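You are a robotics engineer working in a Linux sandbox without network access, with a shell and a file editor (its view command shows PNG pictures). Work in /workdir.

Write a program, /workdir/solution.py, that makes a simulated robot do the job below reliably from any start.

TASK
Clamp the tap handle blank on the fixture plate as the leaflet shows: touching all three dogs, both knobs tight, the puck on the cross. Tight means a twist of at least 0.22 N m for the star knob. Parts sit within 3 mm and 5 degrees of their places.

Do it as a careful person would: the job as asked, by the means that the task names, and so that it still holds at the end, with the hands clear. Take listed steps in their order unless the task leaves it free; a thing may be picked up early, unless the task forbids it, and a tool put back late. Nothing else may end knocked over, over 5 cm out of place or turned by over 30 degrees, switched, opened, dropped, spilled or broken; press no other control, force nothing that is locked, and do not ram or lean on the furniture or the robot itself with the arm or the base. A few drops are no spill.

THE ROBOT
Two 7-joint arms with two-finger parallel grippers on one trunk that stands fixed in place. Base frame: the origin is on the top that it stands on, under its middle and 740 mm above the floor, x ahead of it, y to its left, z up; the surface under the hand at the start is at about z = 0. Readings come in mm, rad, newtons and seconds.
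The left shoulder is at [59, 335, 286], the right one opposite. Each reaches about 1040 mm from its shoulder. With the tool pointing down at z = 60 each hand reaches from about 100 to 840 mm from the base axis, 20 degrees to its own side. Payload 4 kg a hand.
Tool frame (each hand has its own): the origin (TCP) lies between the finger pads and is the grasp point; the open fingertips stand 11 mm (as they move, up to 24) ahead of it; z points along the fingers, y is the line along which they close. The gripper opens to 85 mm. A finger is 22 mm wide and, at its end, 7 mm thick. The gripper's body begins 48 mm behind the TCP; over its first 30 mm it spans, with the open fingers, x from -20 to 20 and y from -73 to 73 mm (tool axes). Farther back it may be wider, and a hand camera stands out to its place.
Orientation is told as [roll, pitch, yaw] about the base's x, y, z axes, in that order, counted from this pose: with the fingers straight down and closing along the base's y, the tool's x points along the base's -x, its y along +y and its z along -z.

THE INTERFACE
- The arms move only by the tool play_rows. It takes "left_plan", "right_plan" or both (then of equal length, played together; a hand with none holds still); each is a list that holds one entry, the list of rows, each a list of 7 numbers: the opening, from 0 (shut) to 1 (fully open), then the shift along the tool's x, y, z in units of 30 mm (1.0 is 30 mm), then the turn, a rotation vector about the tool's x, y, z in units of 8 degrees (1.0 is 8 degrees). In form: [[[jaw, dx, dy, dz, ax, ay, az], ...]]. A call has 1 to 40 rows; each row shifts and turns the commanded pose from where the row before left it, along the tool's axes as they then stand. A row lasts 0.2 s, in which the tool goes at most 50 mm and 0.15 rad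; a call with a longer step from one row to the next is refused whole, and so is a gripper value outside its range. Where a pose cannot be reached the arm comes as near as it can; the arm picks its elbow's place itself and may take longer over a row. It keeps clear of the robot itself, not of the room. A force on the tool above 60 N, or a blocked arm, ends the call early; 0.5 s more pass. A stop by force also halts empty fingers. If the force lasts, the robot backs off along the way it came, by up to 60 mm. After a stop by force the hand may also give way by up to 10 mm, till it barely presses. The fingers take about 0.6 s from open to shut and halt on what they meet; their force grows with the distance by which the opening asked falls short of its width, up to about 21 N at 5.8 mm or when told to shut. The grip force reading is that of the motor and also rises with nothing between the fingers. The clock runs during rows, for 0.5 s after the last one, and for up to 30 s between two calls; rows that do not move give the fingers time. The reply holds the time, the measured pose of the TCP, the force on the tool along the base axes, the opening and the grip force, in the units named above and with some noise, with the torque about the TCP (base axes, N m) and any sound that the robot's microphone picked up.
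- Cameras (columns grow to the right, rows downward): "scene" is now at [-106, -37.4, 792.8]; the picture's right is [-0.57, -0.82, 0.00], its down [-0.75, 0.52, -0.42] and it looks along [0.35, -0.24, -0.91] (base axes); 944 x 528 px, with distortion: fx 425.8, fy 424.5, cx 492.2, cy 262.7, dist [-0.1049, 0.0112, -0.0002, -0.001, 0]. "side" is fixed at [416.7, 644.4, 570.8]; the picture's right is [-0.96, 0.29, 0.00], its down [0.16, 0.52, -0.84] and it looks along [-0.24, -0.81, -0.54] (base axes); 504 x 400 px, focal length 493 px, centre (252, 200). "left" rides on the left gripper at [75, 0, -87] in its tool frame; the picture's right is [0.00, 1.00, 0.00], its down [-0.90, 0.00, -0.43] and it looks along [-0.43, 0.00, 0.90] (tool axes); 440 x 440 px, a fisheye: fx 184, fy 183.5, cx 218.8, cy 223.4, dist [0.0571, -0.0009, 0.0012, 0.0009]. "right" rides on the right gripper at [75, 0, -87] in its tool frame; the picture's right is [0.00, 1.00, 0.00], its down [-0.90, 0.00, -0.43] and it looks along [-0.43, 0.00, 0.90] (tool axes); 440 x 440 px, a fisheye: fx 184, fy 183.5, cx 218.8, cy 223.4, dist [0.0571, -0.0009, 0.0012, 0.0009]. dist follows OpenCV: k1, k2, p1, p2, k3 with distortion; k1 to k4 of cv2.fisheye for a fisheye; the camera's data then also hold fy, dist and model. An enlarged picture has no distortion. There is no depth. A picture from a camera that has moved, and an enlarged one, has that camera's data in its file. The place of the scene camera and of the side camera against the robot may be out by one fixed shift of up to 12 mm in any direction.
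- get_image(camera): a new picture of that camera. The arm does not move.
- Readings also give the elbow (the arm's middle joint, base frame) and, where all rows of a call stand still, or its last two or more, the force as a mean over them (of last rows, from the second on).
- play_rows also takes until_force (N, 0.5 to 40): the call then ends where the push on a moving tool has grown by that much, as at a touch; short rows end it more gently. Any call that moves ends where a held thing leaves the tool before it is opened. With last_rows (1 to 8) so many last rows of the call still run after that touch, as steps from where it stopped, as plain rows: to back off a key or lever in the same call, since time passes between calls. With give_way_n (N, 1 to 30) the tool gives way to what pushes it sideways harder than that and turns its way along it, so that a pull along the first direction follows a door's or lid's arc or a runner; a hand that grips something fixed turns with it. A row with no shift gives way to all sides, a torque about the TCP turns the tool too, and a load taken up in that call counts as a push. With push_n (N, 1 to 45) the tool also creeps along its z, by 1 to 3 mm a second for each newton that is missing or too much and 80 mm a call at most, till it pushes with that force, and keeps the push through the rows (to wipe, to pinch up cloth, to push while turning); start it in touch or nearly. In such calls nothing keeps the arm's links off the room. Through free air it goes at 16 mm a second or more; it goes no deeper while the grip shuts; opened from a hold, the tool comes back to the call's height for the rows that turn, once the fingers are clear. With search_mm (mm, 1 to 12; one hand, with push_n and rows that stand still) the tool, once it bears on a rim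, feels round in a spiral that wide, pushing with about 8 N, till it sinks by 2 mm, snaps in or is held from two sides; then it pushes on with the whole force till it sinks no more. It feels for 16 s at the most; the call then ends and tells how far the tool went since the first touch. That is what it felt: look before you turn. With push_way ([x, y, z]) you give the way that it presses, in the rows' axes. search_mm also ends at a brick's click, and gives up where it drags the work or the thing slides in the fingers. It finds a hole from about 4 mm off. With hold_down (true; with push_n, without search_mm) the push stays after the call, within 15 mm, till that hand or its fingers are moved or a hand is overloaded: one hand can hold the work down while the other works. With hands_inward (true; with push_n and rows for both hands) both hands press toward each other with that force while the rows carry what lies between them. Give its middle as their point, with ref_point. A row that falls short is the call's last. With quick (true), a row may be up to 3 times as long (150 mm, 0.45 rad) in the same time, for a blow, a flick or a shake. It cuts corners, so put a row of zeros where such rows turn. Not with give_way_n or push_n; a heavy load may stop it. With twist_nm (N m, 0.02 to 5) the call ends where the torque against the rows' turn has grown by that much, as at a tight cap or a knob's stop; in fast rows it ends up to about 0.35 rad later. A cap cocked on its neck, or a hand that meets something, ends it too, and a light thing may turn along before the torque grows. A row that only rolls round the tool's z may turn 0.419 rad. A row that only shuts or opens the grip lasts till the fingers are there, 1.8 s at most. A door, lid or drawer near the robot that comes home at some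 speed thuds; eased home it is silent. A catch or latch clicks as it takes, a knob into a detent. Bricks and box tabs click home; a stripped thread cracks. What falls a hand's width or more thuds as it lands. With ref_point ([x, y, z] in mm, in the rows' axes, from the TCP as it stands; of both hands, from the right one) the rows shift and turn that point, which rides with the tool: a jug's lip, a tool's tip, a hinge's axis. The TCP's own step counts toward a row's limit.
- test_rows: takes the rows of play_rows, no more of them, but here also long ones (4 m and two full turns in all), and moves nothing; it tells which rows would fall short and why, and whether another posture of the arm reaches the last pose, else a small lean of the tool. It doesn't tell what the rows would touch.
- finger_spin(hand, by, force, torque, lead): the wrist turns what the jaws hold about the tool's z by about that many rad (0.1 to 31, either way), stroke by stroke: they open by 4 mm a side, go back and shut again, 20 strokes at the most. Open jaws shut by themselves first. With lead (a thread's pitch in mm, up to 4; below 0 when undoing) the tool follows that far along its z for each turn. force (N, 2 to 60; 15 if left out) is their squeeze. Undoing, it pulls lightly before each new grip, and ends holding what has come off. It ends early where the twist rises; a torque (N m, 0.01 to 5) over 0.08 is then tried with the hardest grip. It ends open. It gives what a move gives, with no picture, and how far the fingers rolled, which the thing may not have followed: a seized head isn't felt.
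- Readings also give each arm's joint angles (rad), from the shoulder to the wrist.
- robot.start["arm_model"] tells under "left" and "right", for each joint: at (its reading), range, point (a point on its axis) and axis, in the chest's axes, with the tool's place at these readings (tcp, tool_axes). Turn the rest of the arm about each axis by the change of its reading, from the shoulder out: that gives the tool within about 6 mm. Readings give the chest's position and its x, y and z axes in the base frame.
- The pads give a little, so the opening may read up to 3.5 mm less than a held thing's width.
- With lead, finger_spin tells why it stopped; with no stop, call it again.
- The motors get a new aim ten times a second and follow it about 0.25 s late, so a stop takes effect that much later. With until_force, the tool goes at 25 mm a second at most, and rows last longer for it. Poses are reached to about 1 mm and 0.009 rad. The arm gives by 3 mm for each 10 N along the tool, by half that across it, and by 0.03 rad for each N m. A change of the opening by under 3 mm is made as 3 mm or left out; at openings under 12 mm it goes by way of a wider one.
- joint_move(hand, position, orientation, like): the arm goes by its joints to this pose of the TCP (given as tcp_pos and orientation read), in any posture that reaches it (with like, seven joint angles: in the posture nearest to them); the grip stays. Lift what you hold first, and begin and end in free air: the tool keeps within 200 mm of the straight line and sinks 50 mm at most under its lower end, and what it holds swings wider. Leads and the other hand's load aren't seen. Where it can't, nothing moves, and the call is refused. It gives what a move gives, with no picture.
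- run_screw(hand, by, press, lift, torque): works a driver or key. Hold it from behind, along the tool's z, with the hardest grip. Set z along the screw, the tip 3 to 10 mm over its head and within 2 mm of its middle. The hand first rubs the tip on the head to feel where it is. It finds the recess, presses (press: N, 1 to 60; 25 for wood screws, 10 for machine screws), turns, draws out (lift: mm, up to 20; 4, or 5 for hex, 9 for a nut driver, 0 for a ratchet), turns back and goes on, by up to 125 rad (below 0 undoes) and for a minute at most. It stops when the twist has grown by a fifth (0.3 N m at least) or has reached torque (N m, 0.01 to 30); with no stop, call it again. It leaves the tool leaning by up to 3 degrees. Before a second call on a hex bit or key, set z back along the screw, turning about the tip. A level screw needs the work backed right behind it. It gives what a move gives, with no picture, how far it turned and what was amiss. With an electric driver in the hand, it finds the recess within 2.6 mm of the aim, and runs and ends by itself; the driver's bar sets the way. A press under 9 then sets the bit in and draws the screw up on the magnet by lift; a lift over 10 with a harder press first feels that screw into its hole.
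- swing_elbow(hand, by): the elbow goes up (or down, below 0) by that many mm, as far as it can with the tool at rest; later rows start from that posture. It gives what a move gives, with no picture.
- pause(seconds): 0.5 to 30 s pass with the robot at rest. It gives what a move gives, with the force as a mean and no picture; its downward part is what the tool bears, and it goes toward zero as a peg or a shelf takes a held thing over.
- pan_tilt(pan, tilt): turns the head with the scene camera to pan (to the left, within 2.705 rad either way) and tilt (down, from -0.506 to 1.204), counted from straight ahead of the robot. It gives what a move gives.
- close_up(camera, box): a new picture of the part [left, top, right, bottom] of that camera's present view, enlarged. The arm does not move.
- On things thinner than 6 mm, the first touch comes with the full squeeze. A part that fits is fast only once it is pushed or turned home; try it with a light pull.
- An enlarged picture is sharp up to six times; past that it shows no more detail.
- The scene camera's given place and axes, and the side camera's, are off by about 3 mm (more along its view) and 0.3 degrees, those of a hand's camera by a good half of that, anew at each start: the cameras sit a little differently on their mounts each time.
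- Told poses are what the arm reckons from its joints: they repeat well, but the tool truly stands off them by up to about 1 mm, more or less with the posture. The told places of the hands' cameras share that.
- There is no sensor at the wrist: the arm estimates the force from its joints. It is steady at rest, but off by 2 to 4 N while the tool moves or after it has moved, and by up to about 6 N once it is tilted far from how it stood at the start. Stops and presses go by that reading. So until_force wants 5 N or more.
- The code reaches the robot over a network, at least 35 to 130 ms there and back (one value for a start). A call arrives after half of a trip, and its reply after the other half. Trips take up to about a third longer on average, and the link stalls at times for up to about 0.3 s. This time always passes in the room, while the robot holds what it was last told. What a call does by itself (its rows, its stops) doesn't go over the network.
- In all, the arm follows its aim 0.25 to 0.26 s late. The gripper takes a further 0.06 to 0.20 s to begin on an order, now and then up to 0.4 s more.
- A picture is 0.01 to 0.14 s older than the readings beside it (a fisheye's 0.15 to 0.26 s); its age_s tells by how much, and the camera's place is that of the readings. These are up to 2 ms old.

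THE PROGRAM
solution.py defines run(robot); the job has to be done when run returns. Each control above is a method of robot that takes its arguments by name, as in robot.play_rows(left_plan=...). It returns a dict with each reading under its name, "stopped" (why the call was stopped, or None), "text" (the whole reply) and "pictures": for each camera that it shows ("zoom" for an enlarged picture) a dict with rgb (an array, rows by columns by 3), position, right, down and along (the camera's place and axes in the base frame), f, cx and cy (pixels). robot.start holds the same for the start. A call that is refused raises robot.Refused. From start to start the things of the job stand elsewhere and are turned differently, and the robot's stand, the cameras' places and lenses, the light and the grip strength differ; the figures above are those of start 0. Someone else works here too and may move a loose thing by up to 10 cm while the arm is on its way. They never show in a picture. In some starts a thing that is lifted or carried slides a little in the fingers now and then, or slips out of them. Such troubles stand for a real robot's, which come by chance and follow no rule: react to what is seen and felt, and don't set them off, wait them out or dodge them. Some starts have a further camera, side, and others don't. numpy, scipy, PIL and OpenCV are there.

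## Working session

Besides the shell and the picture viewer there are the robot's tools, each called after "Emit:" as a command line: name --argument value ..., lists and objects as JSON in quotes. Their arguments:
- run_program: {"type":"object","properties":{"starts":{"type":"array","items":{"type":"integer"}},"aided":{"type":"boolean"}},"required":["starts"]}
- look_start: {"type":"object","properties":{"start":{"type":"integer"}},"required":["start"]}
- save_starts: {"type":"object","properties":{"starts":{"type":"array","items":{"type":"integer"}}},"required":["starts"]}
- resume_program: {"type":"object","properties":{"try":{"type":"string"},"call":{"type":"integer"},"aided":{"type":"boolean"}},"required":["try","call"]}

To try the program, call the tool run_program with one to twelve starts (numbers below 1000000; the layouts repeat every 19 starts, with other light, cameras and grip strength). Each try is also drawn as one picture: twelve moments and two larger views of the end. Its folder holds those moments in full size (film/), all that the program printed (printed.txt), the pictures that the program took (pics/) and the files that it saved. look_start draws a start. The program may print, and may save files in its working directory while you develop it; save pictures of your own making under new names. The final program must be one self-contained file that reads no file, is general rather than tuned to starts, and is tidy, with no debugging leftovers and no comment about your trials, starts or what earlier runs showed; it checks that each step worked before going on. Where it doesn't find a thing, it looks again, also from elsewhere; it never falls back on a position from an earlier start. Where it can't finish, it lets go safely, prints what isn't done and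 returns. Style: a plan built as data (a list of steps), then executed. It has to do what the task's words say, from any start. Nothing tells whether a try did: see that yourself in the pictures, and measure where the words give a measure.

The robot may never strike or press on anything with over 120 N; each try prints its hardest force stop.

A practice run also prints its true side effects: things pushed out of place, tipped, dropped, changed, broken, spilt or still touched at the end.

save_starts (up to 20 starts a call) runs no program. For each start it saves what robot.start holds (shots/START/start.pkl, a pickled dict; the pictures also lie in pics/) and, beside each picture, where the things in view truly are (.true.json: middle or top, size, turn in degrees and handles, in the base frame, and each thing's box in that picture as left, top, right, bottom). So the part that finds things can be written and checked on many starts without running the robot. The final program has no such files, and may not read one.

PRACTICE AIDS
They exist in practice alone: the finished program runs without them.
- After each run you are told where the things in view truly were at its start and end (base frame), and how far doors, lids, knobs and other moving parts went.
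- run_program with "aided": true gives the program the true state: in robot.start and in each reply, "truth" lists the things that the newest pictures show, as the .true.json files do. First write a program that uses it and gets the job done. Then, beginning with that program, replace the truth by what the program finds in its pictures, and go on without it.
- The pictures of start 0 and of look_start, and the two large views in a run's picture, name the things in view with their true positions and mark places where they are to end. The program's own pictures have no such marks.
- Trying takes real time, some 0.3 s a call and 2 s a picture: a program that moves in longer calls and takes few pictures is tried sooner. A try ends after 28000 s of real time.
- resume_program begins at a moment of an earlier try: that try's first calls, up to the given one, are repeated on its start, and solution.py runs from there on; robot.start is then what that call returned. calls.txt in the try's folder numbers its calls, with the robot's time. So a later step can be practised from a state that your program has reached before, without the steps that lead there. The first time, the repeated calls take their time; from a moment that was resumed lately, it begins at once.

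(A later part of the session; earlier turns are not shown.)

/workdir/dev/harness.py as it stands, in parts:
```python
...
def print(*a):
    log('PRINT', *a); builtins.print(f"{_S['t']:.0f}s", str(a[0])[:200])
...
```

View /tmp/a.png

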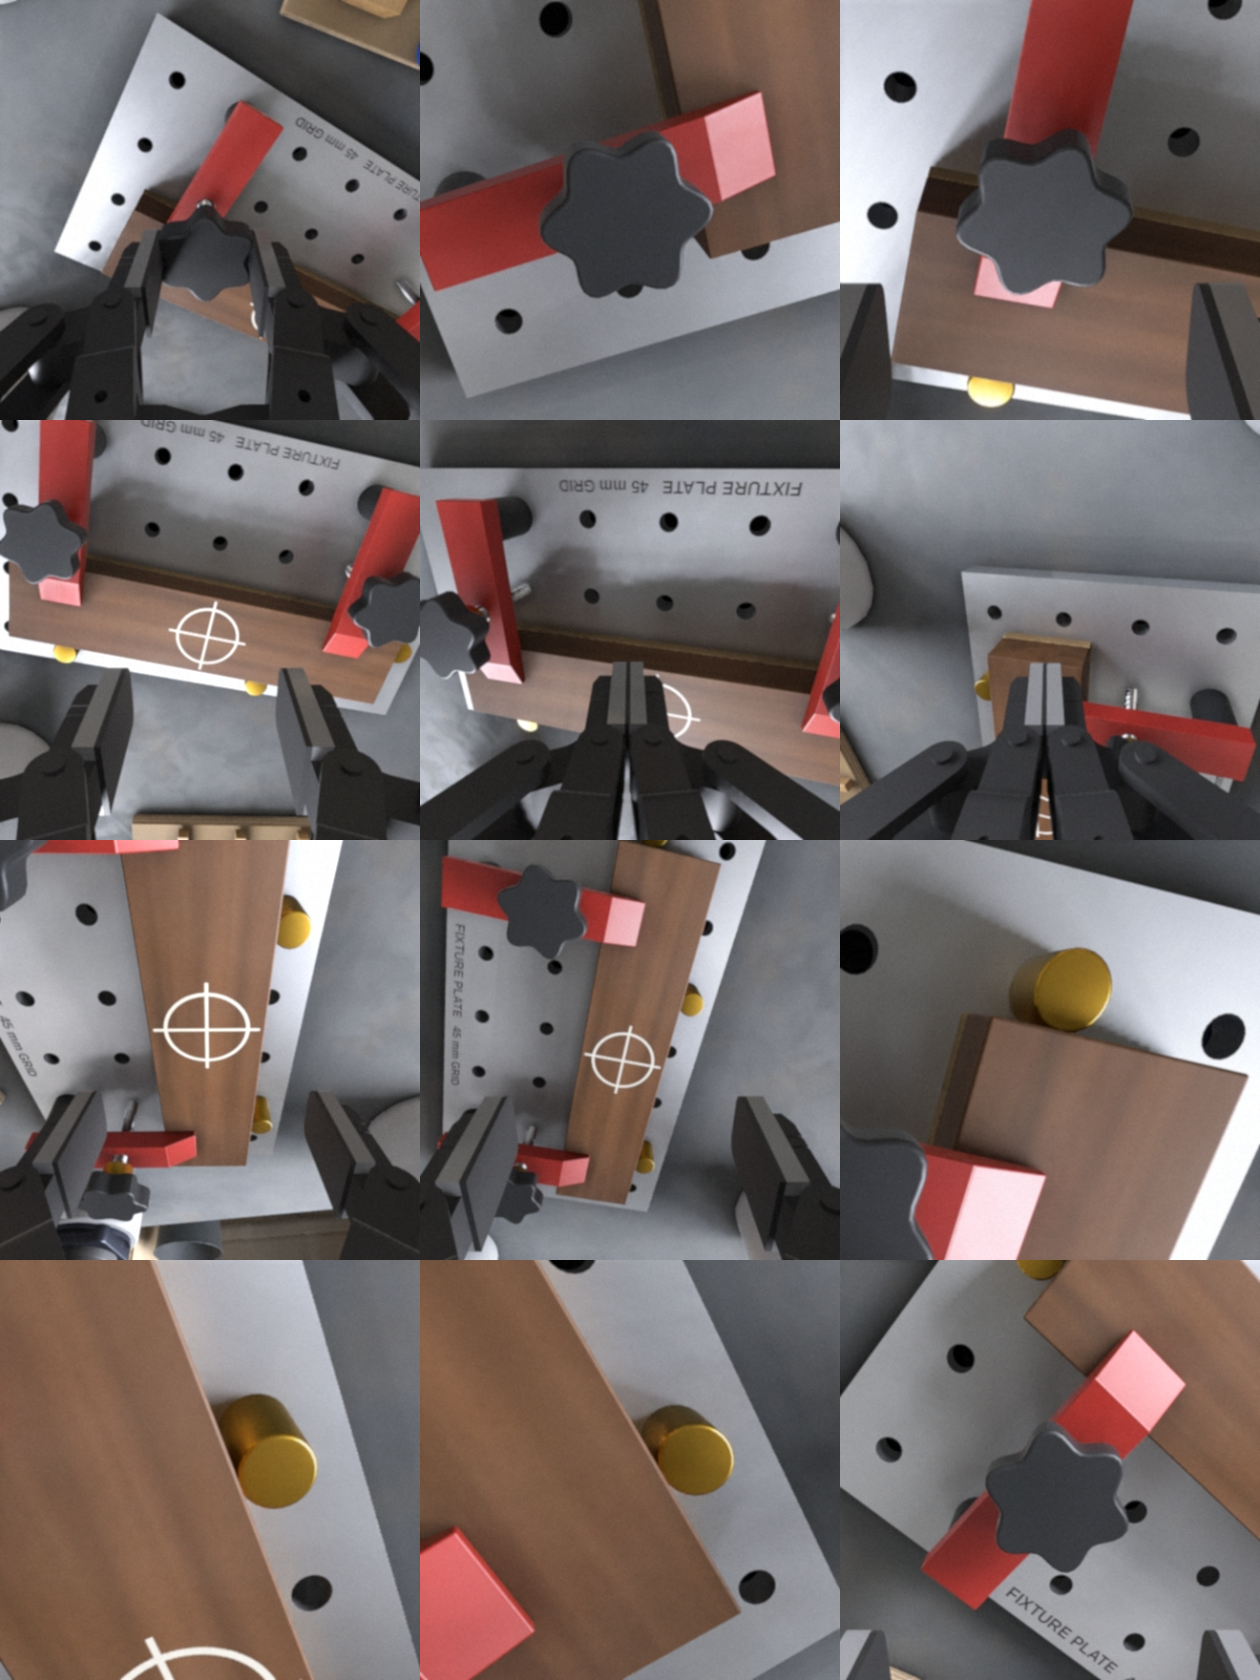

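```bash
cd /workdir; cp solution.py /tmp/solution_044.py; cat > solution.py <<'E'
def run(robot):
    r = robot.start
    for k in ('left_tcp_pos','left_orientation','left_wrist_force','left_width','right_tcp_pos','right_orientation','right_wrist_force','right_width'):
        print(k, r.get(k))
    for t in r.get('truth', []):
        print(t)
E
sed -n '514,566p' runs/044_start209/calls.txt | tr '\n' ';'; cat src/p3*.py
```

```text
514 763.9 s close_up;515 769.2 s play_rows;516 769.4 s close_up;517 770.5 s play_rows;518 770.6 s close_up;519 770.8 s test_rows;520 773.4 s play_rows;521 775.2 s play_rows;522 776.8 s play_rows;523 782.0 s play_rows;524 783.4 s play_rows;525 786.9 s play_rows;526 788.3 s play_rows;527 791.9 s play_rows;528 793.3 s play_rows;529 796.9 s play_rows;530 797.9 s play_rows;531 801.5 s play_rows;532 803.1 s play_rows;533 806.6 s play_rows;534 808.4 s play_rows;535 813.0 s play_rows;536 814.1 s play_rows;537 817.6 s play_rows;538 818.9 s play_rows;539 823.1 s play_rows;540 824.5 s play_rows;541 828.3 s play_rows;542 829.5 s play_rows;543 833.0 s play_rows;544 834.0 s play_rows;545 837.6 s play_rows;546 839.3 s play_rows;547 842.8 s play_rows;548 844.3 s play_rows;549 847.9 s play_rows;550 848.9 s play_rows;551 852.4 s play_rows;552 853.8 s play_rows;553 857.3 s play_rows;554 859.1 s play_rows;555 861.2 s play_rows;556 862.2 s play_rows;557 864.0 s play_rows;558 865.3 s play_rows;559 866.3 s play_rows;560 867.5 s play_rows;561 868.5 s play_rows;562 868.6 s close_up;563 870.9 s play_rows;564 871.0 s close_up;565 875.4 s play_rows;566 875.5 s close_up;# ---------------------------------------------------------------- the arms

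FULL_OPENING = 85.0
HIGH = 88.0  # the height that hands and loads keep when they travel


class Arm:
    """One arm: its kinematics, its free paths and its moves."""

    def __init__(self, cell, side, start):
        self.cell, self.side = cell, side
        self.opening = min(FULL_OPENING, start[side + '_width'])
        self.held, self.hold, self.held_width = None, None, 0  # the load, its pose in the tool frame and its width
        self.failures, self.out_of_reach = [], []  # tool poses at which something went wrong, or that it can't take
        model = start['arm_model'][side]
        chest = frame(np.transpose(start['chest axes']), start['chest position'])
        self.at, self.limits = np.array(model['at']), np.array(model['range'])
        self.points = carry(chest, np.array(model['point']))
        self.axes = unit(np.array(model['axis']) @ chest[:3, :3].T)
        self.model_tool = chest @ frame(np.transpose(model['tool_axes']), model['tcp'])
        self.twists = np.zeros((7, 4, 4))
        self.twists[:, :3, :3] = np.cross(np.eye(3), self.axes[:, None])
        self.twists[:, :3, 3] = np.cross(self.points, self.axes)
        self.upright, points, axes = self.forward(np.zeros(7))
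        self.signs = np.sign([axis[1 if joint % 2 else 2] for joint, axis in enumerate(axes)])
        self.shoulder = np.array([*points[0, :2], points[1, 2]])
        self.lengths = np.diff([*points[1::2, 2], self.upright[2, 3]])
        self.column, self.guard = (Thing(kind, shift(*self.shoulder[:2])) for kind in ('column', 'guard'))
        outward = np.sign(self.shoulder[1])
        self.rest = shift(*(self.shoulder + [170, 295 * outward, 50])) @ turn(Z, 180 + 60 * outward) @ DOWN
        self.at_rest = self.as_obstacles(self.posture(self.rest)[0])

    # readings

    def reading(self, name):
        return np.array(self.cell.reply[f'{self.side}_{name}'], float)

    @property
    def pose(self):
        axes = Rotation.from_euler('xyz', self.reading('orientation')).as_matrix()
        return frame(axes, self.reading('tcp_pos')) @ DOWN

    @property
    def joints(self):
        return self.reading('joint angles')

    @property
    def width(self):
        return float(self.reading('width'))

    @property
    def resting(self):
        return apart(self.pose, self.rest)[0] < 20

    # kinematics

    def forward(self, joints):
        """The tool's pose and a point and the axis of each joint."""
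        change = (joints - self.at)[..., None, None]
        links = np.eye(4) + np.sin(change) * self.twists + (1 - np.cos(change)) * (self.twists @ self.twists)
        for joint in range(1, 7):
            links[..., joint, :, :] = links[..., joint - 1, :, :] @ links[..., joint, :, :]
        points = carry(links, self.points[:, None])[..., 0, :]
        return links[..., 6, :, :] @ self.model_tool, points, (links[..., :3, :3] @ self.axes[..., None])[..., 0]

    def posture(self, poses):
        """Rough joint angles for tool poses with the elbow up, and how far (rad) they keep from all limits."""
        upper, fore, hand = self.lengths
        x, y, z = np.moveaxis(origin(poses) - hand * poses[..., :3, 2] - self.shoulder, -1, 0)
        span = np.sqrt(x * x + y * y + z * z)
        bend = np.arccos(np.clip((span ** 2 - upper ** 2 - fore ** 2) / (2 * upper * fore), -1, 1))
        swing = np.arctan2(y, x)
        lift = np.arctan2(np.hypot(x, y), z) - np.arctan2(fore * np.sin(bend), upper + fore * np.cos(bend))
        forearm = spin(swing[..., None] * Z) @ spin((lift + bend)[..., None] * Y)
        wrist = np.swapaxes(forearm, -1, -2) @ poses[..., :3, :3] @ self.upright[:3, :3].T
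        joints = self.signs * np.stack([swing, lift, 0 * swing, bend, np.arctan2(wrist[..., 1, 2], wrist[..., 0, 2]),
                                        np.arccos(np.clip(wrist[..., 2, 2], -1, 1)),
                                        np.arctan2(wrist[..., 2, 1], -wrist[..., 2, 0])], -1)
        room = np.minimum(joints - self.limits[:, 0], self.limits[:, 1] - joints) - [0.9, 0, 0, 0, 1.3, 0, 0.25]
        return joints, np.minimum(room.min(-1), np.minimum(bend - 0.35, np.abs(joints[..., 5]) - 0.25))

    def solve(self, pose, joints):
        """The joint angles for a tool pose, near the given ones."""
        for _ in range(6):
            tool, points, axes = self.forward(joints)
            miss = np.r_[(origin(pose) - origin(tool)) / 300, rotation_between(tool, pose)]
            jacobian = np.hstack([np.cross(axes, origin(tool) - points) / 300, axes])
            joints = joints + jacobian @ np.linalg.solve(jacobian.T @ jacobian + 1e-3 * np.eye(6), miss)
        return joints

    def effort(self, poses, since=None):
        """A cost of going to tool poses: about the seconds it takes, more near joint limits, infinite beyond."""
        joints, room = self.posture(poses)
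        seconds = np.abs(joints - (self.joints if since is None else since)).max(-1) / 0.6
        return np.where(room > 0.04, seconds + 25 * np.maximum(0, 0.3 - room), np.inf)

    # free paths

    def link_points(self, joints):
        shoulder, elbow, wrist = np.moveaxis(self.forward(joints)[1][..., 1::2, None, :], -3, 0)
        share = np.linspace(0.2, 1, 5)[:, None]
        return np.concatenate([shoulder + share * (elbow - shoulder), elbow + share * (wrist - elbow)], -2)

    def as_obstacles(self, joints):
        points = [*self.link_points(joints), *carry(self.forward(joints)[0], np.outer([-30, -110, -200], Z))]
        return [Thing('link', shift(*point)) for point in points]

    @property
    def other(self):
        return next(arm for arm in self.cell.arms if arm is not self)

    def link_clearance(self, joints, others=None):
        """How far the upper arm and forearm keep from everything; the other arm counts as resting unless given."""
        body = [self.cell.mast, self.other.guard, *(others or self.other.at_rest)]
        return self.cell.world.distance(self.link_points(joints), body).min(-1) - 50

    def balls(self):
        """The balls of the gripper and of what it holds."""
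        if self.held is None:
            return gripper_balls(self.opening)
        return np.vstack([gripper_balls(self.width), carry_balls(self.hold, balls_of(self.held.kind))])

    def clearance(self, poses, balls, ignore=(), floor=0.0, others=None):
        """How far balls that ride with the tool keep from everything, at each of the poses."""
        body = self.cell.trunk + (others or self.other.at_rest)
        return (self.cell.world.distance(carry(poses, balls[:, :3]), body, ignore, floor) - balls[:, 3]).min(-1)

    def body_clearance(self, poses, others=None):
        """How far the hand keeps from the robot, which guards itself against it as if it were fully open."""
        balls = gripper_balls(FULL_OPENING)
        body = World([self.cell.mast, self.guard, self.other.guard, *(others or self.other.at_rest)])
        return (body.distance_to_things(carry(poses, balls[:, :3])) - balls[:, 3]).min(-1)

    def route(self, goal):
        """Tool poses along a free way to the goal, or None."""
        start, balls = self.pose, self.balls()
        others = self.other.as_obstacles(self.other.joints)
        ends = self.clearance(np.array([start, goal]), balls, floor=HIGH - 18, others=others)
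        first, last = self.joints, self.solve(goal, self.posture(goal)[0])
        middle = self.posture(shift(*(self.shoulder + [300, -0.45 * self.shoulder[1], 20])) @ turn(Z, 180) @ DOWN)[0]
        raised = [[self.solve(shift(z=rise) @ start, first), self.solve(shift(z=rise) @ goal, last)]
                  for rise in (40, 90, 160)]
        ways = [[], raised[0][:1], raised[0][1:], *raised, [middle], [raised[1][0], middle, raised[1][1]]]
        for growth, vias in itertools.product((0.1, 0.0), ways):
            stops = [first, *vias, last]
            joints = np.vstack([np.linspace(a, b, int(np.abs(a - b).max() / 0.04) + 2)
                                for a, b in zip(stops, stops[1:])])
            if np.abs(np.clip(joints, *self.limits.T) - joints).max() > 0.02:
                continue
            poses = self.forward(joints)[0]
            share = np.linspace(0, 1, len(poses))[:, None]
            poses[:, :3, 3] += (1 - share) * origin(start - poses[0]) + share * origin(goal - poses[-1])
            wanted = np.minimum(15, np.minimum(ends[0] - 2 + growth * apart(poses, start)[0],
                                               ends[1] - 2 + growth * apart(poses, goal)[0]))
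            links, body = self.link_clearance(joints, others), self.body_clearance(poses, others)
            if (growth or wanted.min() > 0) and links.min() > min(0, links[0] - 10) \
                    and body.min() > min(4, *body[[0, -1]] - 2) \
                    and (self.clearance(poses, balls, floor=HIGH - 18, others=others) >= wanted).all():
                return [*poses[1:-1], goal]
        return None

    # moves

    def rows(self, poses, step=40.0, twist=7.5):
        """Rows that lead from the present pose along the poses, each of at most `step` mm and `twist` degrees."""
        path = np.array([self.pose, *poses])
        length, swing = apart(path[:-1], path[1:])
        marks = np.r_[0, np.cumsum(np.maximum(np.maximum(length / step, swing / twist), 1e-6))]
        rows, last = [], path[0]
        for mark in np.linspace(0, marks[-1], int(np.ceil(marks[-1])) + 1)[1:]:
            leg = min(np.searchsorted(marks, mark), len(poses))
            a, b, share = path[leg - 1], path[leg], (mark - marks[leg - 1]) / (marks[leg] - marks[leg - 1])
            pose = frame(spin(share * rotation_between(a, b)) @ a[:3, :3], origin(a + share * (b - a)))
            change = inverse(last) @ pose
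            rows.append(self.row(origin(change), np.degrees(rotation_between(np.eye(4), change))))
            last = pose
        return rows

    def row(self, move=(0, 0, 0), degrees=(0, 0, 0)):
        return [self.opening / FULL_OPENING, *(float(mm) / 30 for mm in move), *(float(d) / 8 for d in degrees)]

    def play(self, rows, **options):
        """Plays rows; tells why they were stopped, or None."""
        for first in range(0, len(rows), 40):
            self.cell.call('play_rows', **{self.side + '_plan': [rows[first:first + 40]]}, **options)
            if self.held and self.width < 4:
                thing = self.give_up_load()
                raise Trouble(f'the {thing.kind} slipped out of the fingers')
            if self.cell.reply['stopped']:
                break
        return self.cell.reply['stopped']

    def can_follow(self, *poses):
        return 'fall short' not in self.cell.robot.test_rows(**{self.side + '_plan': [self.rows(poses)]})['text']

    def go(self, *poses):
        """Moves through free air and checks that the hand has arrived."""
        length = apart(self.pose, poses[-1])[0]
        stopped = self.play(self.rows(poses) + [self.row()])
        distance, degrees = apart(self.pose, poses[-1])
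        if stopped or distance > 6 + 0.015 * length or degrees > 2.5:
            self.fail(poses[-1], f'the {self.side} hand did not arrive ({stopped or "it fell short"})')

    def travel(self, goal):
        path = self.route(goal)
        if path is None:
            self.fail(goal, f'no free way for the {self.side} hand')
        self.go(*path)
        elbows = self.forward(np.array([self.joints, self.posture(goal)[0]]))[1][:, 3]
        if norm(elbows[1] - elbows[0]) > 90:
            self.cell.call('swing_elbow', hand=self.side, by=float(elbows[1, 2] - elbows[0, 2] + 10))

    def feel(self, goal, beyond=(0, 0, 0), force=7.0):
        """Moves gently to the goal and on by `beyond`, unless it meets something; tells how far it is from the goal."""
        left = apart(self.pose, goal)[0]
        while True:
            stopped = self.play(self.rows([shift(*beyond) @ goal], step=5) + [self.row()], until_force=force)
            before, left = left, apart(self.pose, goal)[0]
            if not stopped or left < 1.5 or before - left < 1:
                return left

    def settle(self, goal):
        """Works off the last millimetre to a goal."""
        for _ in range(3):
            if apart(self.pose, goal)[0] > 0.6:
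                self.go(goal)

    def roll(self, degrees, lead=0.0, step=23.9, **options):
        """Rolls the tool about its z, following a thread's lead; tells why it was stopped, or None."""
        count = int(abs(degrees) // step) + 1
        return self.play([self.row(lead * degrees / 360 / count * Z, degrees / count * Z)] * count, **options)

    def own_axes(self, vector):
        return [float(part) for part in vector @ self.pose[:3, :3]]

    def set_opening(self, opening):
        self.opening = float(np.clip(opening, 0, FULL_OPENING))
        self.play([self.row()])

    def give_up_load(self):
        """Notes that the fingers no longer hold their load, which then has to be looked for."""
        thing, self.held = self.held, None
        thing.pose = self.pose @ self.hold
        self.cell.world.lost.append(thing)
        return thing

    def fail(self, pose, message):
        self.failures.append(pose)
        raise Trouble(message)
```

Emit:
resume_program --try "044_start209" --call 518 --aided true

```text
start 209: the program ran to its end; ended at 771 s after 0 calls; force stops 0; side effects: none; picture: runs/045_start209/film.png
truly, at the start (base frame, mm): fixture plate middle [247.0, -143.0, 35.0], turned 168.0 degrees; brass stop dog middle [181.0, 112.0, 30.0], turned 21.0 degrees; brass stop dog middle [401.0, 197.0, 30.0], turned 150.0 degrees; brass stop dog middle [271.0, 208.0, 18.0], turned -171.0 degrees; fiberboard spoil strip middle [300.0, -611.0, 26.0], turned -1.0 degrees; walnut tap handle blank middle [302.0, -524.0, 34.0], turned -1.0 degrees; touch-off puck middle [271.0, 13.0, 20.0], turned -90.0 degrees; heel post middle [177.0, 6.0, 35.0], turned -9.0 degrees; clamp bar middle [244.0, -444.0, 28.0], turned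 -91.0 degrees; heel post middle [320.0, 164.0, 23.0], turned 40.0 degrees; clamp bar middle [364.0, -447.0, 28.0], turned -91.0 degrees; star knob middle [333.0, 109.0, 24.0], turned -9.0 degrees; star knob middle [329.0, 33.0, 24.0], turned -134.0 degrees; fixture leaflet middle [558.0, -214.0, 133.0], turned -91.0 degrees; pin board middle [290.0, 100.0, 14.0], turned -90.0 degrees; green t-shirt middle [548.0, 578.0, 48.0], its own corners (two of the hem, then the upper outer ends) [[642.0, 586.0, 7.0], [537.0, 559.0, 6.0], [628.0, 707.0, 16.0], [617.0, 518.0, 5.0]], the middle of its top edge [437.0, 610.0, 9.0], 12% lying open
truly, at the end (base frame, mm): fixture plate middle [248.0, -143.0, 35.0], turned 168.0 degrees; brass stop dog middle [279.0, -221.0, 22.0], turned 52.0 degrees; brass stop dog middle [376.0, -195.0, 22.0], turned 91.0 degrees; brass stop dog middle [146.0, -194.0, 22.0], turned -148.0 degrees; fiberboard spoil strip middle [244.0, -178.0, 22.0], turned -12.0 degrees; walnut tap handle blank middle [244.0, -178.0, 38.0], turned -12.0 degrees; touch-off puck middle [271.0, 13.0, 20.0], turned -90.0 degrees; heel post middle [350.0, -97.0, 27.0], turned -102.0 degrees; clamp bar middle [166.0, -100.0, 56.0], turned 168.0 degrees; heel post middle [174.0, -61.0, 27.0], turned -98.0 degrees; clamp bar middle [341.0, -137.0, 56.0], turned 168.0 degrees; star knob middle [164.0, -105.0, 80.0], turned -172.0 degrees; star knob middle [341.0, -142.0, 80.0], turned 128.0 degrees; fixture leaflet middle [558.0, -214.0, 133.0], turned -91.0 degrees; pin board middle [290.0, 100.0, 14.0], turned -90.0 degrees; folded green t-shirt middle [143.0, 616.0, 29.0], turned -89.0 degrees
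_tcp_pos [230.2, 624.9, 334.6]
left_orientation [0.0, -0.005, -2.096]
left_wrist_force [-0.7, -0.5, 1.2]
left_width 31.5
right_tcp_pos [341.6, -140.1, 168.2]
right_orientation [-0.003, -0.003, -0.906]
right_wrist_force [-0.2, -0.6, -1.4]
right_width 50.4
{'name': 'fixture plate', 'centre': [248.0, -143.0, 35.0], 'size': [320.0, 180.0, 70.0], 'yaw': 168.0, 'tilt': 0, 'foot_top_z': [0.0, 70.0]}
{'name': 'brass stop dog', 'centre': [279.0, -221.0, 22.0], 'size': [16.0, 16.0, 36.0], 'yaw': 52.0, 'tilt': 0, 'foot_top_z': [4.0, 40.0]}
{'name': 'brass stop dog', 'centre': [376.0, -195.0, 22.0], 'size': [16.0, 16.0, 36.0], 'yaw': 91.0, 'tilt': 0, 'foot_top_z': [4.0, 40.0]}
{'name': 'brass stop dog', 'centre': [146.0, -194.0, 22.0], 'size': [16.0, 16.0, 36.0], 'yaw': -148.0, 'tilt': 0, 'foot_top_z': [4.0, 40.0]}
{'name': 'fiberboard spoil strip', 'centre': [244.0, -178.0, 22.0], 'size': [250.0, 55.0, 8.0], 'yaw': -12.0, 'tilt': 0, 'foot_top_z': [18.0, 26.0]}
{'name': 'walnut tap handle blank', 'centre': [244.0, -178.0, 38.0], 'size': [250.0, 55.0, 24.0], 'yaw': -12.0, 'tilt': 0, 'foot_top_z': [26.0, 50.0]}
{'name': 'touch-off puck', 'centre': [271.0, 13.0, 20.0], 'size': [30.0, 30.0, 16.0], 'yaw': -90.0, 'tilt': 0, 'foot_top_z': [12.0, 28.0]}
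{'name': 'heel post', 'centre': [350.0, -97.0, 27.0], 'size': [22.0, 22.0, 46.0], 'yaw': -102.0, 'tilt': 0, 'foot_top_z': [4.0, 50.0]}
{'name': 'clamp bar', 'centre': [166.0, -100.0, 56.0], 'size': [24.0, 103.0, 12.0], 'yaw': 168.0, 'tilt': 0, 'foot_top_z': [50.0, 62.0]}
{'name': 'heel post', 'centre': [174.0, -61.0, 27.0], 'size': [22.0, 22.0, 46.0], 'yaw': -98.0, 'tilt': 0, 'foot_top_z': [4.0, 50.0]}
{'name': 'clamp bar', 'centre': [341.0, -137.0, 56.0], 'size': [24.0, 103.0, 12.0], 'yaw': 168.0, 'tilt': 0, 'foot_top_z': [50.0, 62.0]}
{'name': 'star knob', 'centre': [164.0, -105.0, 80.0], 'size': [42.0, 38.0, 23.0], 'yaw': -172.0, 'tilt': 0, 'foot_top_z': [69.0, 92.0]}
{'name': 'star knob', 'centre': [341.0, -142.0, 80.0], 'size': [42.0, 38.0, 23.0], 'yaw': 128.0, 'tilt': 0, 'foot_top_z': [69.0, 92.0]}
{'name': 'fixture leaflet', 'centre': [558.0, -214.0, 133.0], 'size': [420.0, 193.0, 265.0], 'yaw': -91.0, 'tilt': 0, 'foot_top_z': [0.0, 265.0]}
{'name': 'pin board', 'centre': [290.0, 100.0, 14.0], 'size': [200.0, 230.0, 28.0], 'yaw': -90.0, 'tilt': 0, 'foot_top_z': [0.0, 28.0]}
{'name': 'folded green t-shirt', 'centre': [143.0, 616.0, 29.0], 'size': [286.0, 372.0, 20.0], 'yaw': -89.0, 'tilt': 0, 'foot_top_z': [20.0, 39.0]}
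```

```bash
cd /workdir; cat > solution.py <<'E'
def run(robot):
    r = robot.start
    for k in ('right_tcp_pos','right_orientation','right_wrist_force','right_ft_torque','right_width'):
        print(k, r.get(k))
E
sed -n '567,610p' runs/044_start209/calls.txt | tr '\n' ';'
```

```text
567 875.6 s test_rows;568 878.3 s play_rows;569 880.3 s play_rows;570 881.8 s play_rows;571 885.8 s play_rows;572 887.7 s play_rows;573 891.3 s play_rows;574 892.5 s play_rows;575 896.3 s play_rows;576 897.5 s play_rows;577 901.2 s play_rows;578 902.9 s play_rows;579 908.9 s play_rows;580 910.3 s play_rows;581 914.1 s play_rows;582 915.8 s play_rows;583 919.6 s play_rows;584 921.7 s play_rows;585 925.5 s play_rows;586 927.2 s play_rows;587 932.1 s play_rows;588 933.1 s play_rows;589 936.9 s play_rows;590 938.6 s play_rows;591 942.3 s play_rows;592 943.4 s play_rows;593 947.1 s play_rows;594 948.4 s play_rows;595 952.2 s play_rows;596 953.2 s play_rows;597 957.0 s play_rows;598 958.0 s play_rows;599 961.7 s play_rows;600 963.3 s play_rows;601 967.0 s play_rows;602 968.7 s play_rows;603 971.2 s play_rows;604 972.5 s play_rows;605 974.2 s play_rows;606 975.3 s play_rows;607 976.3 s play_rows;608 977.5 s play_rows;609 979.3 s play_rows;610 979.4 s close_up;
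```

Emit:
resume_program --try "044_start209" --call 564 --aided true

```text
start 209: the program ran to its end; ended at 871 s after 0 calls; force stops 0; side effects: none; picture: runs/046_start209/film.png
truly, at the start (base frame, mm): fixture plate middle [247.0, -143.0, 35.0], turned 168.0 degrees; brass stop dog middle [181.0, 112.0, 30.0], turned 21.0 degrees; brass stop dog middle [401.0, 197.0, 30.0], turned 150.0 degrees; brass stop dog middle [271.0, 208.0, 18.0], turned -171.0 degrees; fiberboard spoil strip middle [300.0, -611.0, 26.0], turned -1.0 degrees; walnut tap handle blank middle [302.0, -524.0, 34.0], turned -1.0 degrees; touch-off puck middle [271.0, 13.0, 20.0], turned -90.0 degrees; heel post middle [177.0, 6.0, 35.0], turned -9.0 degrees; clamp bar middle [244.0, -444.0, 28.0], turned -91.0 degrees; heel post middle [320.0, 164.0, 23.0], turned 40.0 degrees; clamp bar middle [364.0, -447.0, 28.0], turned -91.0 degrees; star knob middle [333.0, 109.0, 24.0], turned -9.0 degrees; star knob middle [329.0, 33.0, 24.0], turned -134.0 degrees; fixture leaflet middle [558.0, -214.0, 133.0], turned -91.0 degrees; pin board middle [290.0, 100.0, 14.0], turned -90.0 degrees; green t-shirt middle [548.0, 578.0, 48.0], its own corners (two of the hem, then the upper outer ends) [[642.0, 586.0, 7.0], [537.0, 559.0, 6.0], [628.0, 707.0, 16.0], [617.0, 518.0, 5.0]], the middle of its top edge [437.0, 610.0, 9.0], 12% lying open
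truly, at the end (base frame, mm): fixture plate middle [248.0, -143.0, 35.0], turned 168.0 degrees; brass stop dog middle [279.0, -221.0, 22.0], turned 52.0 degrees; brass stop dog middle [376.0, -195.0, 22.0], turned 91.0 degrees; brass stop dog middle [146.0, -193.0, 22.0], turned -148.0 degrees; fiberboard spoil strip middle [244.0, -175.0, 22.0], turned -13.0 degrees; walnut tap handle blank middle [244.0, -174.0, 38.0], turned -13.0 degrees; touch-off puck middle [271.0, 13.0, 20.0], turned -90.0 degrees; heel post middle [350.0, -97.0, 27.0], turned -102.0 degrees; clamp bar middle [166.0, -100.0, 56.0], turned 169.0 degrees; heel post middle [174.0, -61.0, 27.0], turned -97.0 degrees; clamp bar middle [341.0, -137.0, 56.0], turned 168.0 degrees; star knob middle [164.0, -105.0, 80.0], turned -172.0 degrees; star knob middle [341.0, -142.0, 73.0], turned -107.0 degrees; pin board middle [290.0, 100.0, 14.0], turned -90.0 degrees; fixture leaflet middle [558.0, -214.0, 133.0], turned -91.0 degrees; folded green t-shirt middle [143.0, 616.0, 29.0], turned -89.0 degrees
right_tcp_pos [302.1, -117.6, 171.9]
right_orientation [0.005, 0.0, -2.096]
right_wrist_force [0.1, -0.8, -0.9]
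right_ft_torque [0.12, -0.18, -0.02]
right_width 50.4
```

Emit:
resume_program --try "044_start209" --call 553 --aided true

```text
start 209: the program ran to its end; ended at 857 s after 0 calls; force stops 0; side effects: none; picture: runs/047_start209/film.png
truly, at the start (base frame, mm): fixture plate middle [247.0, -143.0, 35.0], turned 168.0 degrees; brass stop dog middle [181.0, 112.0, 30.0], turned 21.0 degrees; brass stop dog middle [401.0, 197.0, 30.0], turned 150.0 degrees; brass stop dog middle [271.0, 208.0, 18.0], turned -171.0 degrees; fiberboard spoil strip middle [300.0, -611.0, 26.0], turned -1.0 degrees; walnut tap handle blank middle [302.0, -524.0, 34.0], turned -1.0 degrees; touch-off puck middle [271.0, 13.0, 20.0], turned -90.0 degrees; heel post middle [177.0, 6.0, 35.0], turned -9.0 degrees; clamp bar middle [244.0, -444.0, 28.0], turned -91.0 degrees; heel post middle [320.0, 164.0, 23.0], turned 40.0 degrees; clamp bar middle [364.0, -447.0, 28.0], turned -91.0 degrees; star knob middle [333.0, 109.0, 24.0], turned -9.0 degrees; star knob middle [329.0, 33.0, 24.0], turned -134.0 degrees; fixture leaflet middle [558.0, -214.0, 133.0], turned -91.0 degrees; pin board middle [290.0, 100.0, 14.0], turned -90.0 degrees; green t-shirt middle [548.0, 578.0, 48.0], its own corners (two of the hem, then the upper outer ends) [[642.0, 586.0, 7.0], [537.0, 559.0, 6.0], [628.0, 707.0, 16.0], [617.0, 518.0, 5.0]], the middle of its top edge [437.0, 610.0, 9.0], 12% lying open
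truly, at the end (base frame, mm): fixture plate middle [248.0, -143.0, 35.0], turned 168.0 degrees; brass stop dog middle [279.0, -221.0, 22.0], turned 52.0 degrees; brass stop dog middle [376.0, -195.0, 22.0], turned 91.0 degrees; brass stop dog middle [147.0, -193.0, 22.0], turned -148.0 degrees; fiberboard spoil strip middle [244.0, -175.0, 22.0], turned -13.0 degrees; walnut tap handle blank middle [244.0, -173.0, 38.0], turned -13.0 degrees; touch-off puck middle [271.0, 13.0, 20.0], turned -90.0 degrees; heel post middle [350.0, -97.0, 27.0], turned -102.0 degrees; clamp bar middle [166.0, -100.0, 56.0], turned 169.0 degrees; heel post middle [174.0, -61.0, 27.0], turned -98.0 degrees; clamp bar middle [341.0, -137.0, 56.0], turned 167.0 degrees; star knob middle [164.0, -105.0, 80.0], turned -172.0 degrees; star knob middle [341.0, -142.0, 74.0], turned 8.0 degrees; fixture leaflet middle [558.0, -214.0, 133.0], turned -91.0 degrees; pin board middle [290.0, 100.0, 14.0], turned -90.0 degrees; folded green t-shirt middle [143.0, 616.0, 29.0], turned -89.0 degrees
right_tcp_pos [342.6, -141.0, 94.6]
right_orientation [0.004, 0.005, -0.906]
right_wrist_force [0.4, 0.2, -1.2]
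right_ft_torque [-0.14, 0.11, 0.22]
right_width 50.4
```

Emit:
resume_program --try "044_start209" --call 533 --aided true

```text
start 209: the program ran to its end; ended at 807 s after 0 calls; force stops 0; side effects: none; picture: runs/048_start209/film.png
truly, at the start (base frame, mm): fixture plate middle [247.0, -143.0, 35.0], turned 168.0 degrees; brass stop dog middle [181.0, 112.0, 30.0], turned 21.0 degrees; brass stop dog middle [401.0, 197.0, 30.0], turned 150.0 degrees; brass stop dog middle [271.0, 208.0, 18.0], turned -171.0 degrees; fiberboard spoil strip middle [300.0, -611.0, 26.0], turned -1.0 degrees; walnut tap handle blank middle [302.0, -524.0, 34.0], turned -1.0 degrees; touch-off puck middle [271.0, 13.0, 20.0], turned -90.0 degrees; heel post middle [177.0, 6.0, 35.0], turned -9.0 degrees; clamp bar middle [244.0, -444.0, 28.0], turned -91.0 degrees; heel post middle [320.0, 164.0, 23.0], turned 40.0 degrees; clamp bar middle [364.0, -447.0, 28.0], turned -91.0 degrees; star knob middle [333.0, 109.0, 24.0], turned -9.0 degrees; star knob middle [329.0, 33.0, 24.0], turned -134.0 degrees; fixture leaflet middle [558.0, -214.0, 133.0], turned -91.0 degrees; pin board middle [290.0, 100.0, 14.0], turned -90.0 degrees; green t-shirt middle [548.0, 578.0, 48.0], its own corners (two of the hem, then the upper outer ends) [[642.0, 586.0, 7.0], [537.0, 559.0, 6.0], [628.0, 707.0, 16.0], [617.0, 518.0, 5.0]], the middle of its top edge [437.0, 610.0, 9.0], 12% lying open
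truly, at the end (base frame, mm): fixture plate middle [248.0, -143.0, 35.0], turned 168.0 degrees; brass stop dog middle [279.0, -221.0, 22.0], turned 52.0 degrees; brass stop dog middle [376.0, -195.0, 22.0], turned 91.0 degrees; brass stop dog middle [146.0, -194.0, 22.0], turned -148.0 degrees; fiberboard spoil strip middle [244.0, -178.0, 22.0], turned -12.0 degrees; walnut tap handle blank middle [244.0, -178.0, 38.0], turned -12.0 degrees; touch-off puck middle [271.0, 13.0, 20.0], turned -90.0 degrees; heel post middle [350.0, -97.0, 27.0], turned -102.0 degrees; clamp bar middle [166.0, -100.0, 56.0], turned 168.0 degrees; heel post middle [174.0, -61.0, 27.0], turned -98.0 degrees; clamp bar middle [341.0, -137.0, 56.0], turned 168.0 degrees; star knob middle [164.0, -105.0, 80.0], turned -172.0 degrees; star knob middle [341.0, -142.0, 78.0], turned 128.0 degrees; fixture leaflet middle [558.0, -214.0, 133.0], turned -91.0 degrees; pin board middle [290.0, 100.0, 14.0], turned -90.0 degrees; folded green t-shirt middle [143.0, 616.0, 29.0], turned -89.0 degrees
right_tcp_pos [342.5, -141.3, 99.8]
right_orientation [0.004, 0.005, -0.908]
right_wrist_force [-0.9, 1.0, -1.8]
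right_ft_torque [-0.12, -0.2, 0.03]
right_width 50.4
```

Emit:
resume_program --try "044_start209" --call 543 --aided true

```text
start 209: the program ran to its end; ended at 833 s after 0 calls; force stops 0; side effects: star knob is still touched; picture: runs/049_start209/film.png
truly, at the start (base frame, mm): fixture plate middle [247.0, -143.0, 35.0], turned 168.0 degrees; brass stop dog middle [181.0, 112.0, 30.0], turned 21.0 degrees; brass stop dog middle [401.0, 197.0, 30.0], turned 150.0 degrees; brass stop dog middle [271.0, 208.0, 18.0], turned -171.0 degrees; fiberboard spoil strip middle [300.0, -611.0, 26.0], turned -1.0 degrees; walnut tap handle blank middle [302.0, -524.0, 34.0], turned -1.0 degrees; touch-off puck middle [271.0, 13.0, 20.0], turned -90.0 degrees; heel post middle [177.0, 6.0, 35.0], turned -9.0 degrees; clamp bar middle [244.0, -444.0, 28.0], turned -91.0 degrees; heel post middle [320.0, 164.0, 23.0], turned 40.0 degrees; clamp bar middle [364.0, -447.0, 28.0], turned -91.0 degrees; star knob middle [333.0, 109.0, 24.0], turned -9.0 degrees; star knob middle [329.0, 33.0, 24.0], turned -134.0 degrees; fixture leaflet middle [558.0, -214.0, 133.0], turned -91.0 degrees; pin board middle [290.0, 100.0, 14.0], turned -90.0 degrees; green t-shirt middle [548.0, 578.0, 48.0], its own corners (two of the hem, then the upper outer ends) [[642.0, 586.0, 7.0], [537.0, 559.0, 6.0], [628.0, 707.0, 16.0], [617.0, 518.0, 5.0]], the middle of its top edge [437.0, 610.0, 9.0], 12% lying open
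truly, at the end (base frame, mm): fixture plate middle [248.0, -143.0, 35.0], turned 168.0 degrees; brass stop dog middle [279.0, -221.0, 22.0], turned 52.0 degrees; brass stop dog middle [376.0, -195.0, 22.0], turned 91.0 degrees; brass stop dog middle [146.0, -193.0, 22.0], turned -148.0 degrees; fiberboard spoil strip middle [244.0, -175.0, 22.0], turned -13.0 degrees; walnut tap handle blank middle [244.0, -173.0, 38.0], turned -13.0 degrees; touch-off puck middle [271.0, 13.0, 20.0], turned -90.0 degrees; heel post middle [350.0, -97.0, 27.0], turned -102.0 degrees; clamp bar middle [166.0, -100.0, 56.0], turned 169.0 degrees; heel post middle [174.0, -61.0, 27.0], turned -98.0 degrees; clamp bar middle [341.0, -137.0, 56.0], turned 167.0 degrees; star knob middle [164.0, -105.0, 80.0], turned -172.0 degrees; star knob middle [341.0, -142.0, 75.0], turned 128.0 degrees; fixture leaflet middle [558.0, -214.0, 133.0], turned -91.0 degrees; pin board middle [290.0, 100.0, 14.0], turned -90.0 degrees; folded green t-shirt middle [143.0, 616.0, 29.0], turned -89.0 degrees
right_tcp_pos [340.7, -140.9, 97.6]
right_orientation [-0.005, -0.007, 1.185]
right_wrist_force [-4.2, 0.9, 1.4]
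right_ft_torque [-0.23, -0.16, 0.1]
right_width 37.6
```

Emit:
resume_program --try "044_start209" --call 535 --aided true

```text
start 209: the program ran to its end; ended at 813 s after 0 calls; force stops 0; side effects: star knob is still touched; picture: runs/050_start209/film.png
truly, at the start (base frame, mm): fixture plate middle [247.0, -143.0, 35.0], turned 168.0 degrees; brass stop dog middle [181.0, 112.0, 30.0], turned 21.0 degrees; brass stop dog middle [401.0, 197.0, 30.0], turned 150.0 degrees; brass stop dog middle [271.0, 208.0, 18.0], turned -171.0 degrees; fiberboard spoil strip middle [300.0, -611.0, 26.0], turned -1.0 degrees; walnut tap handle blank middle [302.0, -524.0, 34.0], turned -1.0 degrees; touch-off puck middle [271.0, 13.0, 20.0], turned -90.0 degrees; heel post middle [177.0, 6.0, 35.0], turned -9.0 degrees; clamp bar middle [244.0, -444.0, 28.0], turned -91.0 degrees; heel post middle [320.0, 164.0, 23.0], turned 40.0 degrees; clamp bar middle [364.0, -447.0, 28.0], turned -91.0 degrees; star knob middle [333.0, 109.0, 24.0], turned -9.0 degrees; star knob middle [329.0, 33.0, 24.0], turned -134.0 degrees; fixture leaflet middle [558.0, -214.0, 133.0], turned -91.0 degrees; pin board middle [290.0, 100.0, 14.0], turned -90.0 degrees; green t-shirt middle [548.0, 578.0, 48.0], its own corners (two of the hem, then the upper outer ends) [[642.0, 586.0, 7.0], [537.0, 559.0, 6.0], [628.0, 707.0, 16.0], [617.0, 518.0, 5.0]], the middle of its top edge [437.0, 610.0, 9.0], 12% lying open
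truly, at the end (base frame, mm): fixture plate middle [248.0, -143.0, 35.0], turned 168.0 degrees; brass stop dog middle [279.0, -221.0, 22.0], turned 52.0 degrees; brass stop dog middle [376.0, -195.0, 22.0], turned 91.0 degrees; brass stop dog middle [146.0, -194.0, 22.0], turned -148.0 degrees; fiberboard spoil strip middle [244.0, -178.0, 22.0], turned -12.0 degrees; walnut tap handle blank middle [244.0, -178.0, 38.0], turned -12.0 degrees; touch-off puck middle [271.0, 13.0, 20.0], turned -90.0 degrees; heel post middle [350.0, -97.0, 27.0], turned -102.0 degrees; clamp bar middle [166.0, -100.0, 56.0], turned 168.0 degrees; heel post middle [174.0, -61.0, 27.0], turned -98.0 degrees; clamp bar middle [341.0, -137.0, 56.0], turned 168.0 degrees; star knob middle [164.0, -105.0, 80.0], turned -172.0 degrees; star knob middle [341.0, -142.0, 77.0], turned -112.0 degrees; fixture leaflet middle [558.0, -214.0, 133.0], turned -91.0 degrees; pin board middle [290.0, 100.0, 14.0], turned -90.0 degrees; folded green t-shirt middle [143.0, 616.0, 29.0], turned -89.0 degrees
right_tcp_pos [340.7, -141.2, 99.3]
right_orientation [-0.003, -0.005, 1.192]
right_wrist_force [-3.2, -1.9, 0.9]
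right_ft_torque [-0.08, -0.05, 0.02]
right_width 37.6
```

Emit:
resume_program --try "044_start209" --call 539 --aided true

```text
start 209: the program ran to its end; ended at 823 s after 0 calls; force stops 0; side effects: star knob is still touched; picture: runs/051_start209/film.png
truly, at the start (base frame, mm): fixture plate middle [247.0, -143.0, 35.0], turned 168.0 degrees; brass stop dog middle [181.0, 112.0, 30.0], turned 21.0 degrees; brass stop dog middle [401.0, 197.0, 30.0], turned 150.0 degrees; brass stop dog middle [271.0, 208.0, 18.0], turned -171.0 degrees; fiberboard spoil strip middle [300.0, -611.0, 26.0], turned -1.0 degrees; walnut tap handle blank middle [302.0, -524.0, 34.0], turned -1.0 degrees; touch-off puck middle [271.0, 13.0, 20.0], turned -90.0 degrees; heel post middle [177.0, 6.0, 35.0], turned -9.0 degrees; clamp bar middle [244.0, -444.0, 28.0], turned -91.0 degrees; heel post middle [320.0, 164.0, 23.0], turned 40.0 degrees; clamp bar middle [364.0, -447.0, 28.0], turned -91.0 degrees; star knob middle [333.0, 109.0, 24.0], turned -9.0 degrees; star knob middle [329.0, 33.0, 24.0], turned -134.0 degrees; fixture leaflet middle [558.0, -214.0, 133.0], turned -91.0 degrees; pin board middle [290.0, 100.0, 14.0], turned -90.0 degrees; green t-shirt middle [548.0, 578.0, 48.0], its own corners (two of the hem, then the upper outer ends) [[642.0, 586.0, 7.0], [537.0, 559.0, 6.0], [628.0, 707.0, 16.0], [617.0, 518.0, 5.0]], the middle of its top edge [437.0, 610.0, 9.0], 12% lying open
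truly, at the end (base frame, mm): fixture plate middle [248.0, -143.0, 35.0], turned 168.0 degrees; brass stop dog middle [279.0, -221.0, 22.0], turned 52.0 degrees; brass stop dog middle [376.0, -195.0, 22.0], turned 91.0 degrees; brass stop dog middle [146.0, -194.0, 22.0], turned -148.0 degrees; fiberboard spoil strip middle [244.0, -178.0, 22.0], turned -12.0 degrees; walnut tap handle blank middle [244.0, -178.0, 38.0], turned -12.0 degrees; touch-off puck middle [271.0, 13.0, 20.0], turned -90.0 degrees; heel post middle [350.0, -97.0, 27.0], turned -102.0 degrees; clamp bar middle [166.0, -100.0, 56.0], turned 168.0 degrees; heel post middle [174.0, -61.0, 27.0], turned -98.0 degrees; clamp bar middle [341.0, -137.0, 56.0], turned 168.0 degrees; star knob middle [164.0, -105.0, 80.0], turned -172.0 degrees; star knob middle [341.0, -142.0, 76.0], turned 8.0 degrees; fixture leaflet middle [558.0, -214.0, 133.0], turned -91.0 degrees; pin board middle [290.0, 100.0, 14.0], turned -90.0 degrees; folded green t-shirt middle [143.0, 616.0, 29.0], turned -89.0 degrees
right_tcp_pos [340.5, -141.5, 97.7]
right_orientation [-0.002, -0.005, 1.185]
right_wrist_force [-3.4, -1.1, -0.9]
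right_ft_torque [0.03, 0.02, 0.09]
right_width 37.6
```

Emit:
resume_program --try "044_start209" --call 542 --aided true

```text
start 209: the program ran to its end; ended at 830 s after 0 calls; force stops 0; side effects: star knob is still touched; picture: runs/052_start209/film.png
truly, at the start (base frame, mm): fixture plate middle [247.0, -143.0, 35.0], turned 168.0 degrees; brass stop dog middle [181.0, 112.0, 30.0], turned 21.0 degrees; brass stop dog middle [401.0, 197.0, 30.0], turned 150.0 degrees; brass stop dog middle [271.0, 208.0, 18.0], turned -171.0 degrees; fiberboard spoil strip middle [300.0, -611.0, 26.0], turned -1.0 degrees; walnut tap handle blank middle [302.0, -524.0, 34.0], turned -1.0 degrees; touch-off puck middle [271.0, 13.0, 20.0], turned -90.0 degrees; heel post middle [177.0, 6.0, 35.0], turned -9.0 degrees; clamp bar middle [244.0, -444.0, 28.0], turned -91.0 degrees; heel post middle [320.0, 164.0, 23.0], turned 40.0 degrees; clamp bar middle [364.0, -447.0, 28.0], turned -91.0 degrees; star knob middle [333.0, 109.0, 24.0], turned -9.0 degrees; star knob middle [329.0, 33.0, 24.0], turned -134.0 degrees; fixture leaflet middle [558.0, -214.0, 133.0], turned -91.0 degrees; pin board middle [290.0, 100.0, 14.0], turned -90.0 degrees; green t-shirt middle [548.0, 578.0, 48.0], its own corners (two of the hem, then the upper outer ends) [[642.0, 586.0, 7.0], [537.0, 559.0, 6.0], [628.0, 707.0, 16.0], [617.0, 518.0, 5.0]], the middle of its top edge [437.0, 610.0, 9.0], 12% lying open
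truly, at the end (base frame, mm): fixture plate middle [248.0, -143.0, 35.0], turned 168.0 degrees; brass stop dog middle [279.0, -221.0, 22.0], turned 52.0 degrees; brass stop dog middle [376.0, -195.0, 22.0], turned 91.0 degrees; brass stop dog middle [146.0, -193.0, 22.0], turned -148.0 degrees; fiberboard spoil strip middle [244.0, -175.0, 22.0], turned -13.0 degrees; walnut tap handle blank middle [244.0, -174.0, 38.0], turned -13.0 degrees; touch-off puck middle [271.0, 13.0, 20.0], turned -90.0 degrees; heel post middle [350.0, -97.0, 27.0], turned -102.0 degrees; clamp bar middle [166.0, -100.0, 56.0], turned 169.0 degrees; heel post middle [174.0, -61.0, 27.0], turned -98.0 degrees; clamp bar middle [341.0, -137.0, 56.0], turned 167.0 degrees; star knob middle [164.0, -105.0, 80.0], turned -172.0 degrees; star knob middle [341.0, -142.0, 76.0], turned 8.0 degrees; fixture leaflet middle [558.0, -214.0, 133.0], turned -91.0 degrees; pin board middle [290.0, 100.0, 14.0], turned -90.0 degrees; folded green t-shirt middle [143.0, 616.0, 29.0], turned -89.0 degrees
right_tcp_pos [340.9, -142.0, 98.3]
right_orientation [-0.007, -0.002, -0.907]
right_wrist_force [0.2, -3.9, 4.4]
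right_ft_torque [-0.1, 0.58, 0.01]
right_width 37.6
```

Emit:
resume_program --try "044_start209" --call 541 --aided true

```text
start 209: the program ran to its end; ended at 828 s after 0 calls; force stops 0; side effects: none; picture: runs/053_start209/film.png
truly, at the start (base frame, mm): fixture plate middle [247.0, -143.0, 35.0], turned 168.0 degrees; brass stop dog middle [181.0, 112.0, 30.0], turned 21.0 degrees; brass stop dog middle [401.0, 197.0, 30.0], turned 150.0 degrees; brass stop dog middle [271.0, 208.0, 18.0], turned -171.0 degrees; fiberboard spoil strip middle [300.0, -611.0, 26.0], turned -1.0 degrees; walnut tap handle blank middle [302.0, -524.0, 34.0], turned -1.0 degrees; touch-off puck middle [271.0, 13.0, 20.0], turned -90.0 degrees; heel post middle [177.0, 6.0, 35.0], turned -9.0 degrees; clamp bar middle [244.0, -444.0, 28.0], turned -91.0 degrees; heel post middle [320.0, 164.0, 23.0], turned 40.0 degrees; clamp bar middle [364.0, -447.0, 28.0], turned -91.0 degrees; star knob middle [333.0, 109.0, 24.0], turned -9.0 degrees; star knob middle [329.0, 33.0, 24.0], turned -134.0 degrees; fixture leaflet middle [558.0, -214.0, 133.0], turned -91.0 degrees; pin board middle [290.0, 100.0, 14.0], turned -90.0 degrees; green t-shirt middle [548.0, 578.0, 48.0], its own corners (two of the hem, then the upper outer ends) [[642.0, 586.0, 7.0], [537.0, 559.0, 6.0], [628.0, 707.0, 16.0], [617.0, 518.0, 5.0]], the middle of its top edge [437.0, 610.0, 9.0], 12% lying open
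truly, at the end (base frame, mm): fixture plate middle [248.0, -143.0, 35.0], turned 168.0 degrees; brass stop dog middle [279.0, -221.0, 22.0], turned 52.0 degrees; brass stop dog middle [376.0, -195.0, 22.0], turned 91.0 degrees; brass stop dog middle [146.0, -194.0, 22.0], turned -148.0 degrees; fiberboard spoil strip middle [244.0, -178.0, 22.0], turned -12.0 degrees; walnut tap handle blank middle [244.0, -178.0, 38.0], turned -12.0 degrees; touch-off puck middle [271.0, 13.0, 20.0], turned -90.0 degrees; heel post middle [350.0, -97.0, 27.0], turned -102.0 degrees; clamp bar middle [166.0, -100.0, 56.0], turned 168.0 degrees; heel post middle [174.0, -61.0, 27.0], turned -98.0 degrees; clamp bar middle [341.0, -137.0, 56.0], turned 168.0 degrees; star knob middle [164.0, -105.0, 80.0], turned -172.0 degrees; star knob middle [341.0, -142.0, 76.0], turned 8.0 degrees; fixture leaflet middle [558.0, -214.0, 133.0], turned -91.0 degrees; pin board middle [290.0, 100.0, 14.0], turned -90.0 degrees; folded green t-shirt middle [143.0, 616.0, 29.0], turned -89.0 degrees
right_tcp_pos [342.2, -140.9, 97.2]
right_orientation [0.002, 0.002, -0.908]
right_wrist_force [0.5, 0.9, -0.6]
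right_ft_torque [-0.05, 0.04, 0.07]
right_width 50.4
```

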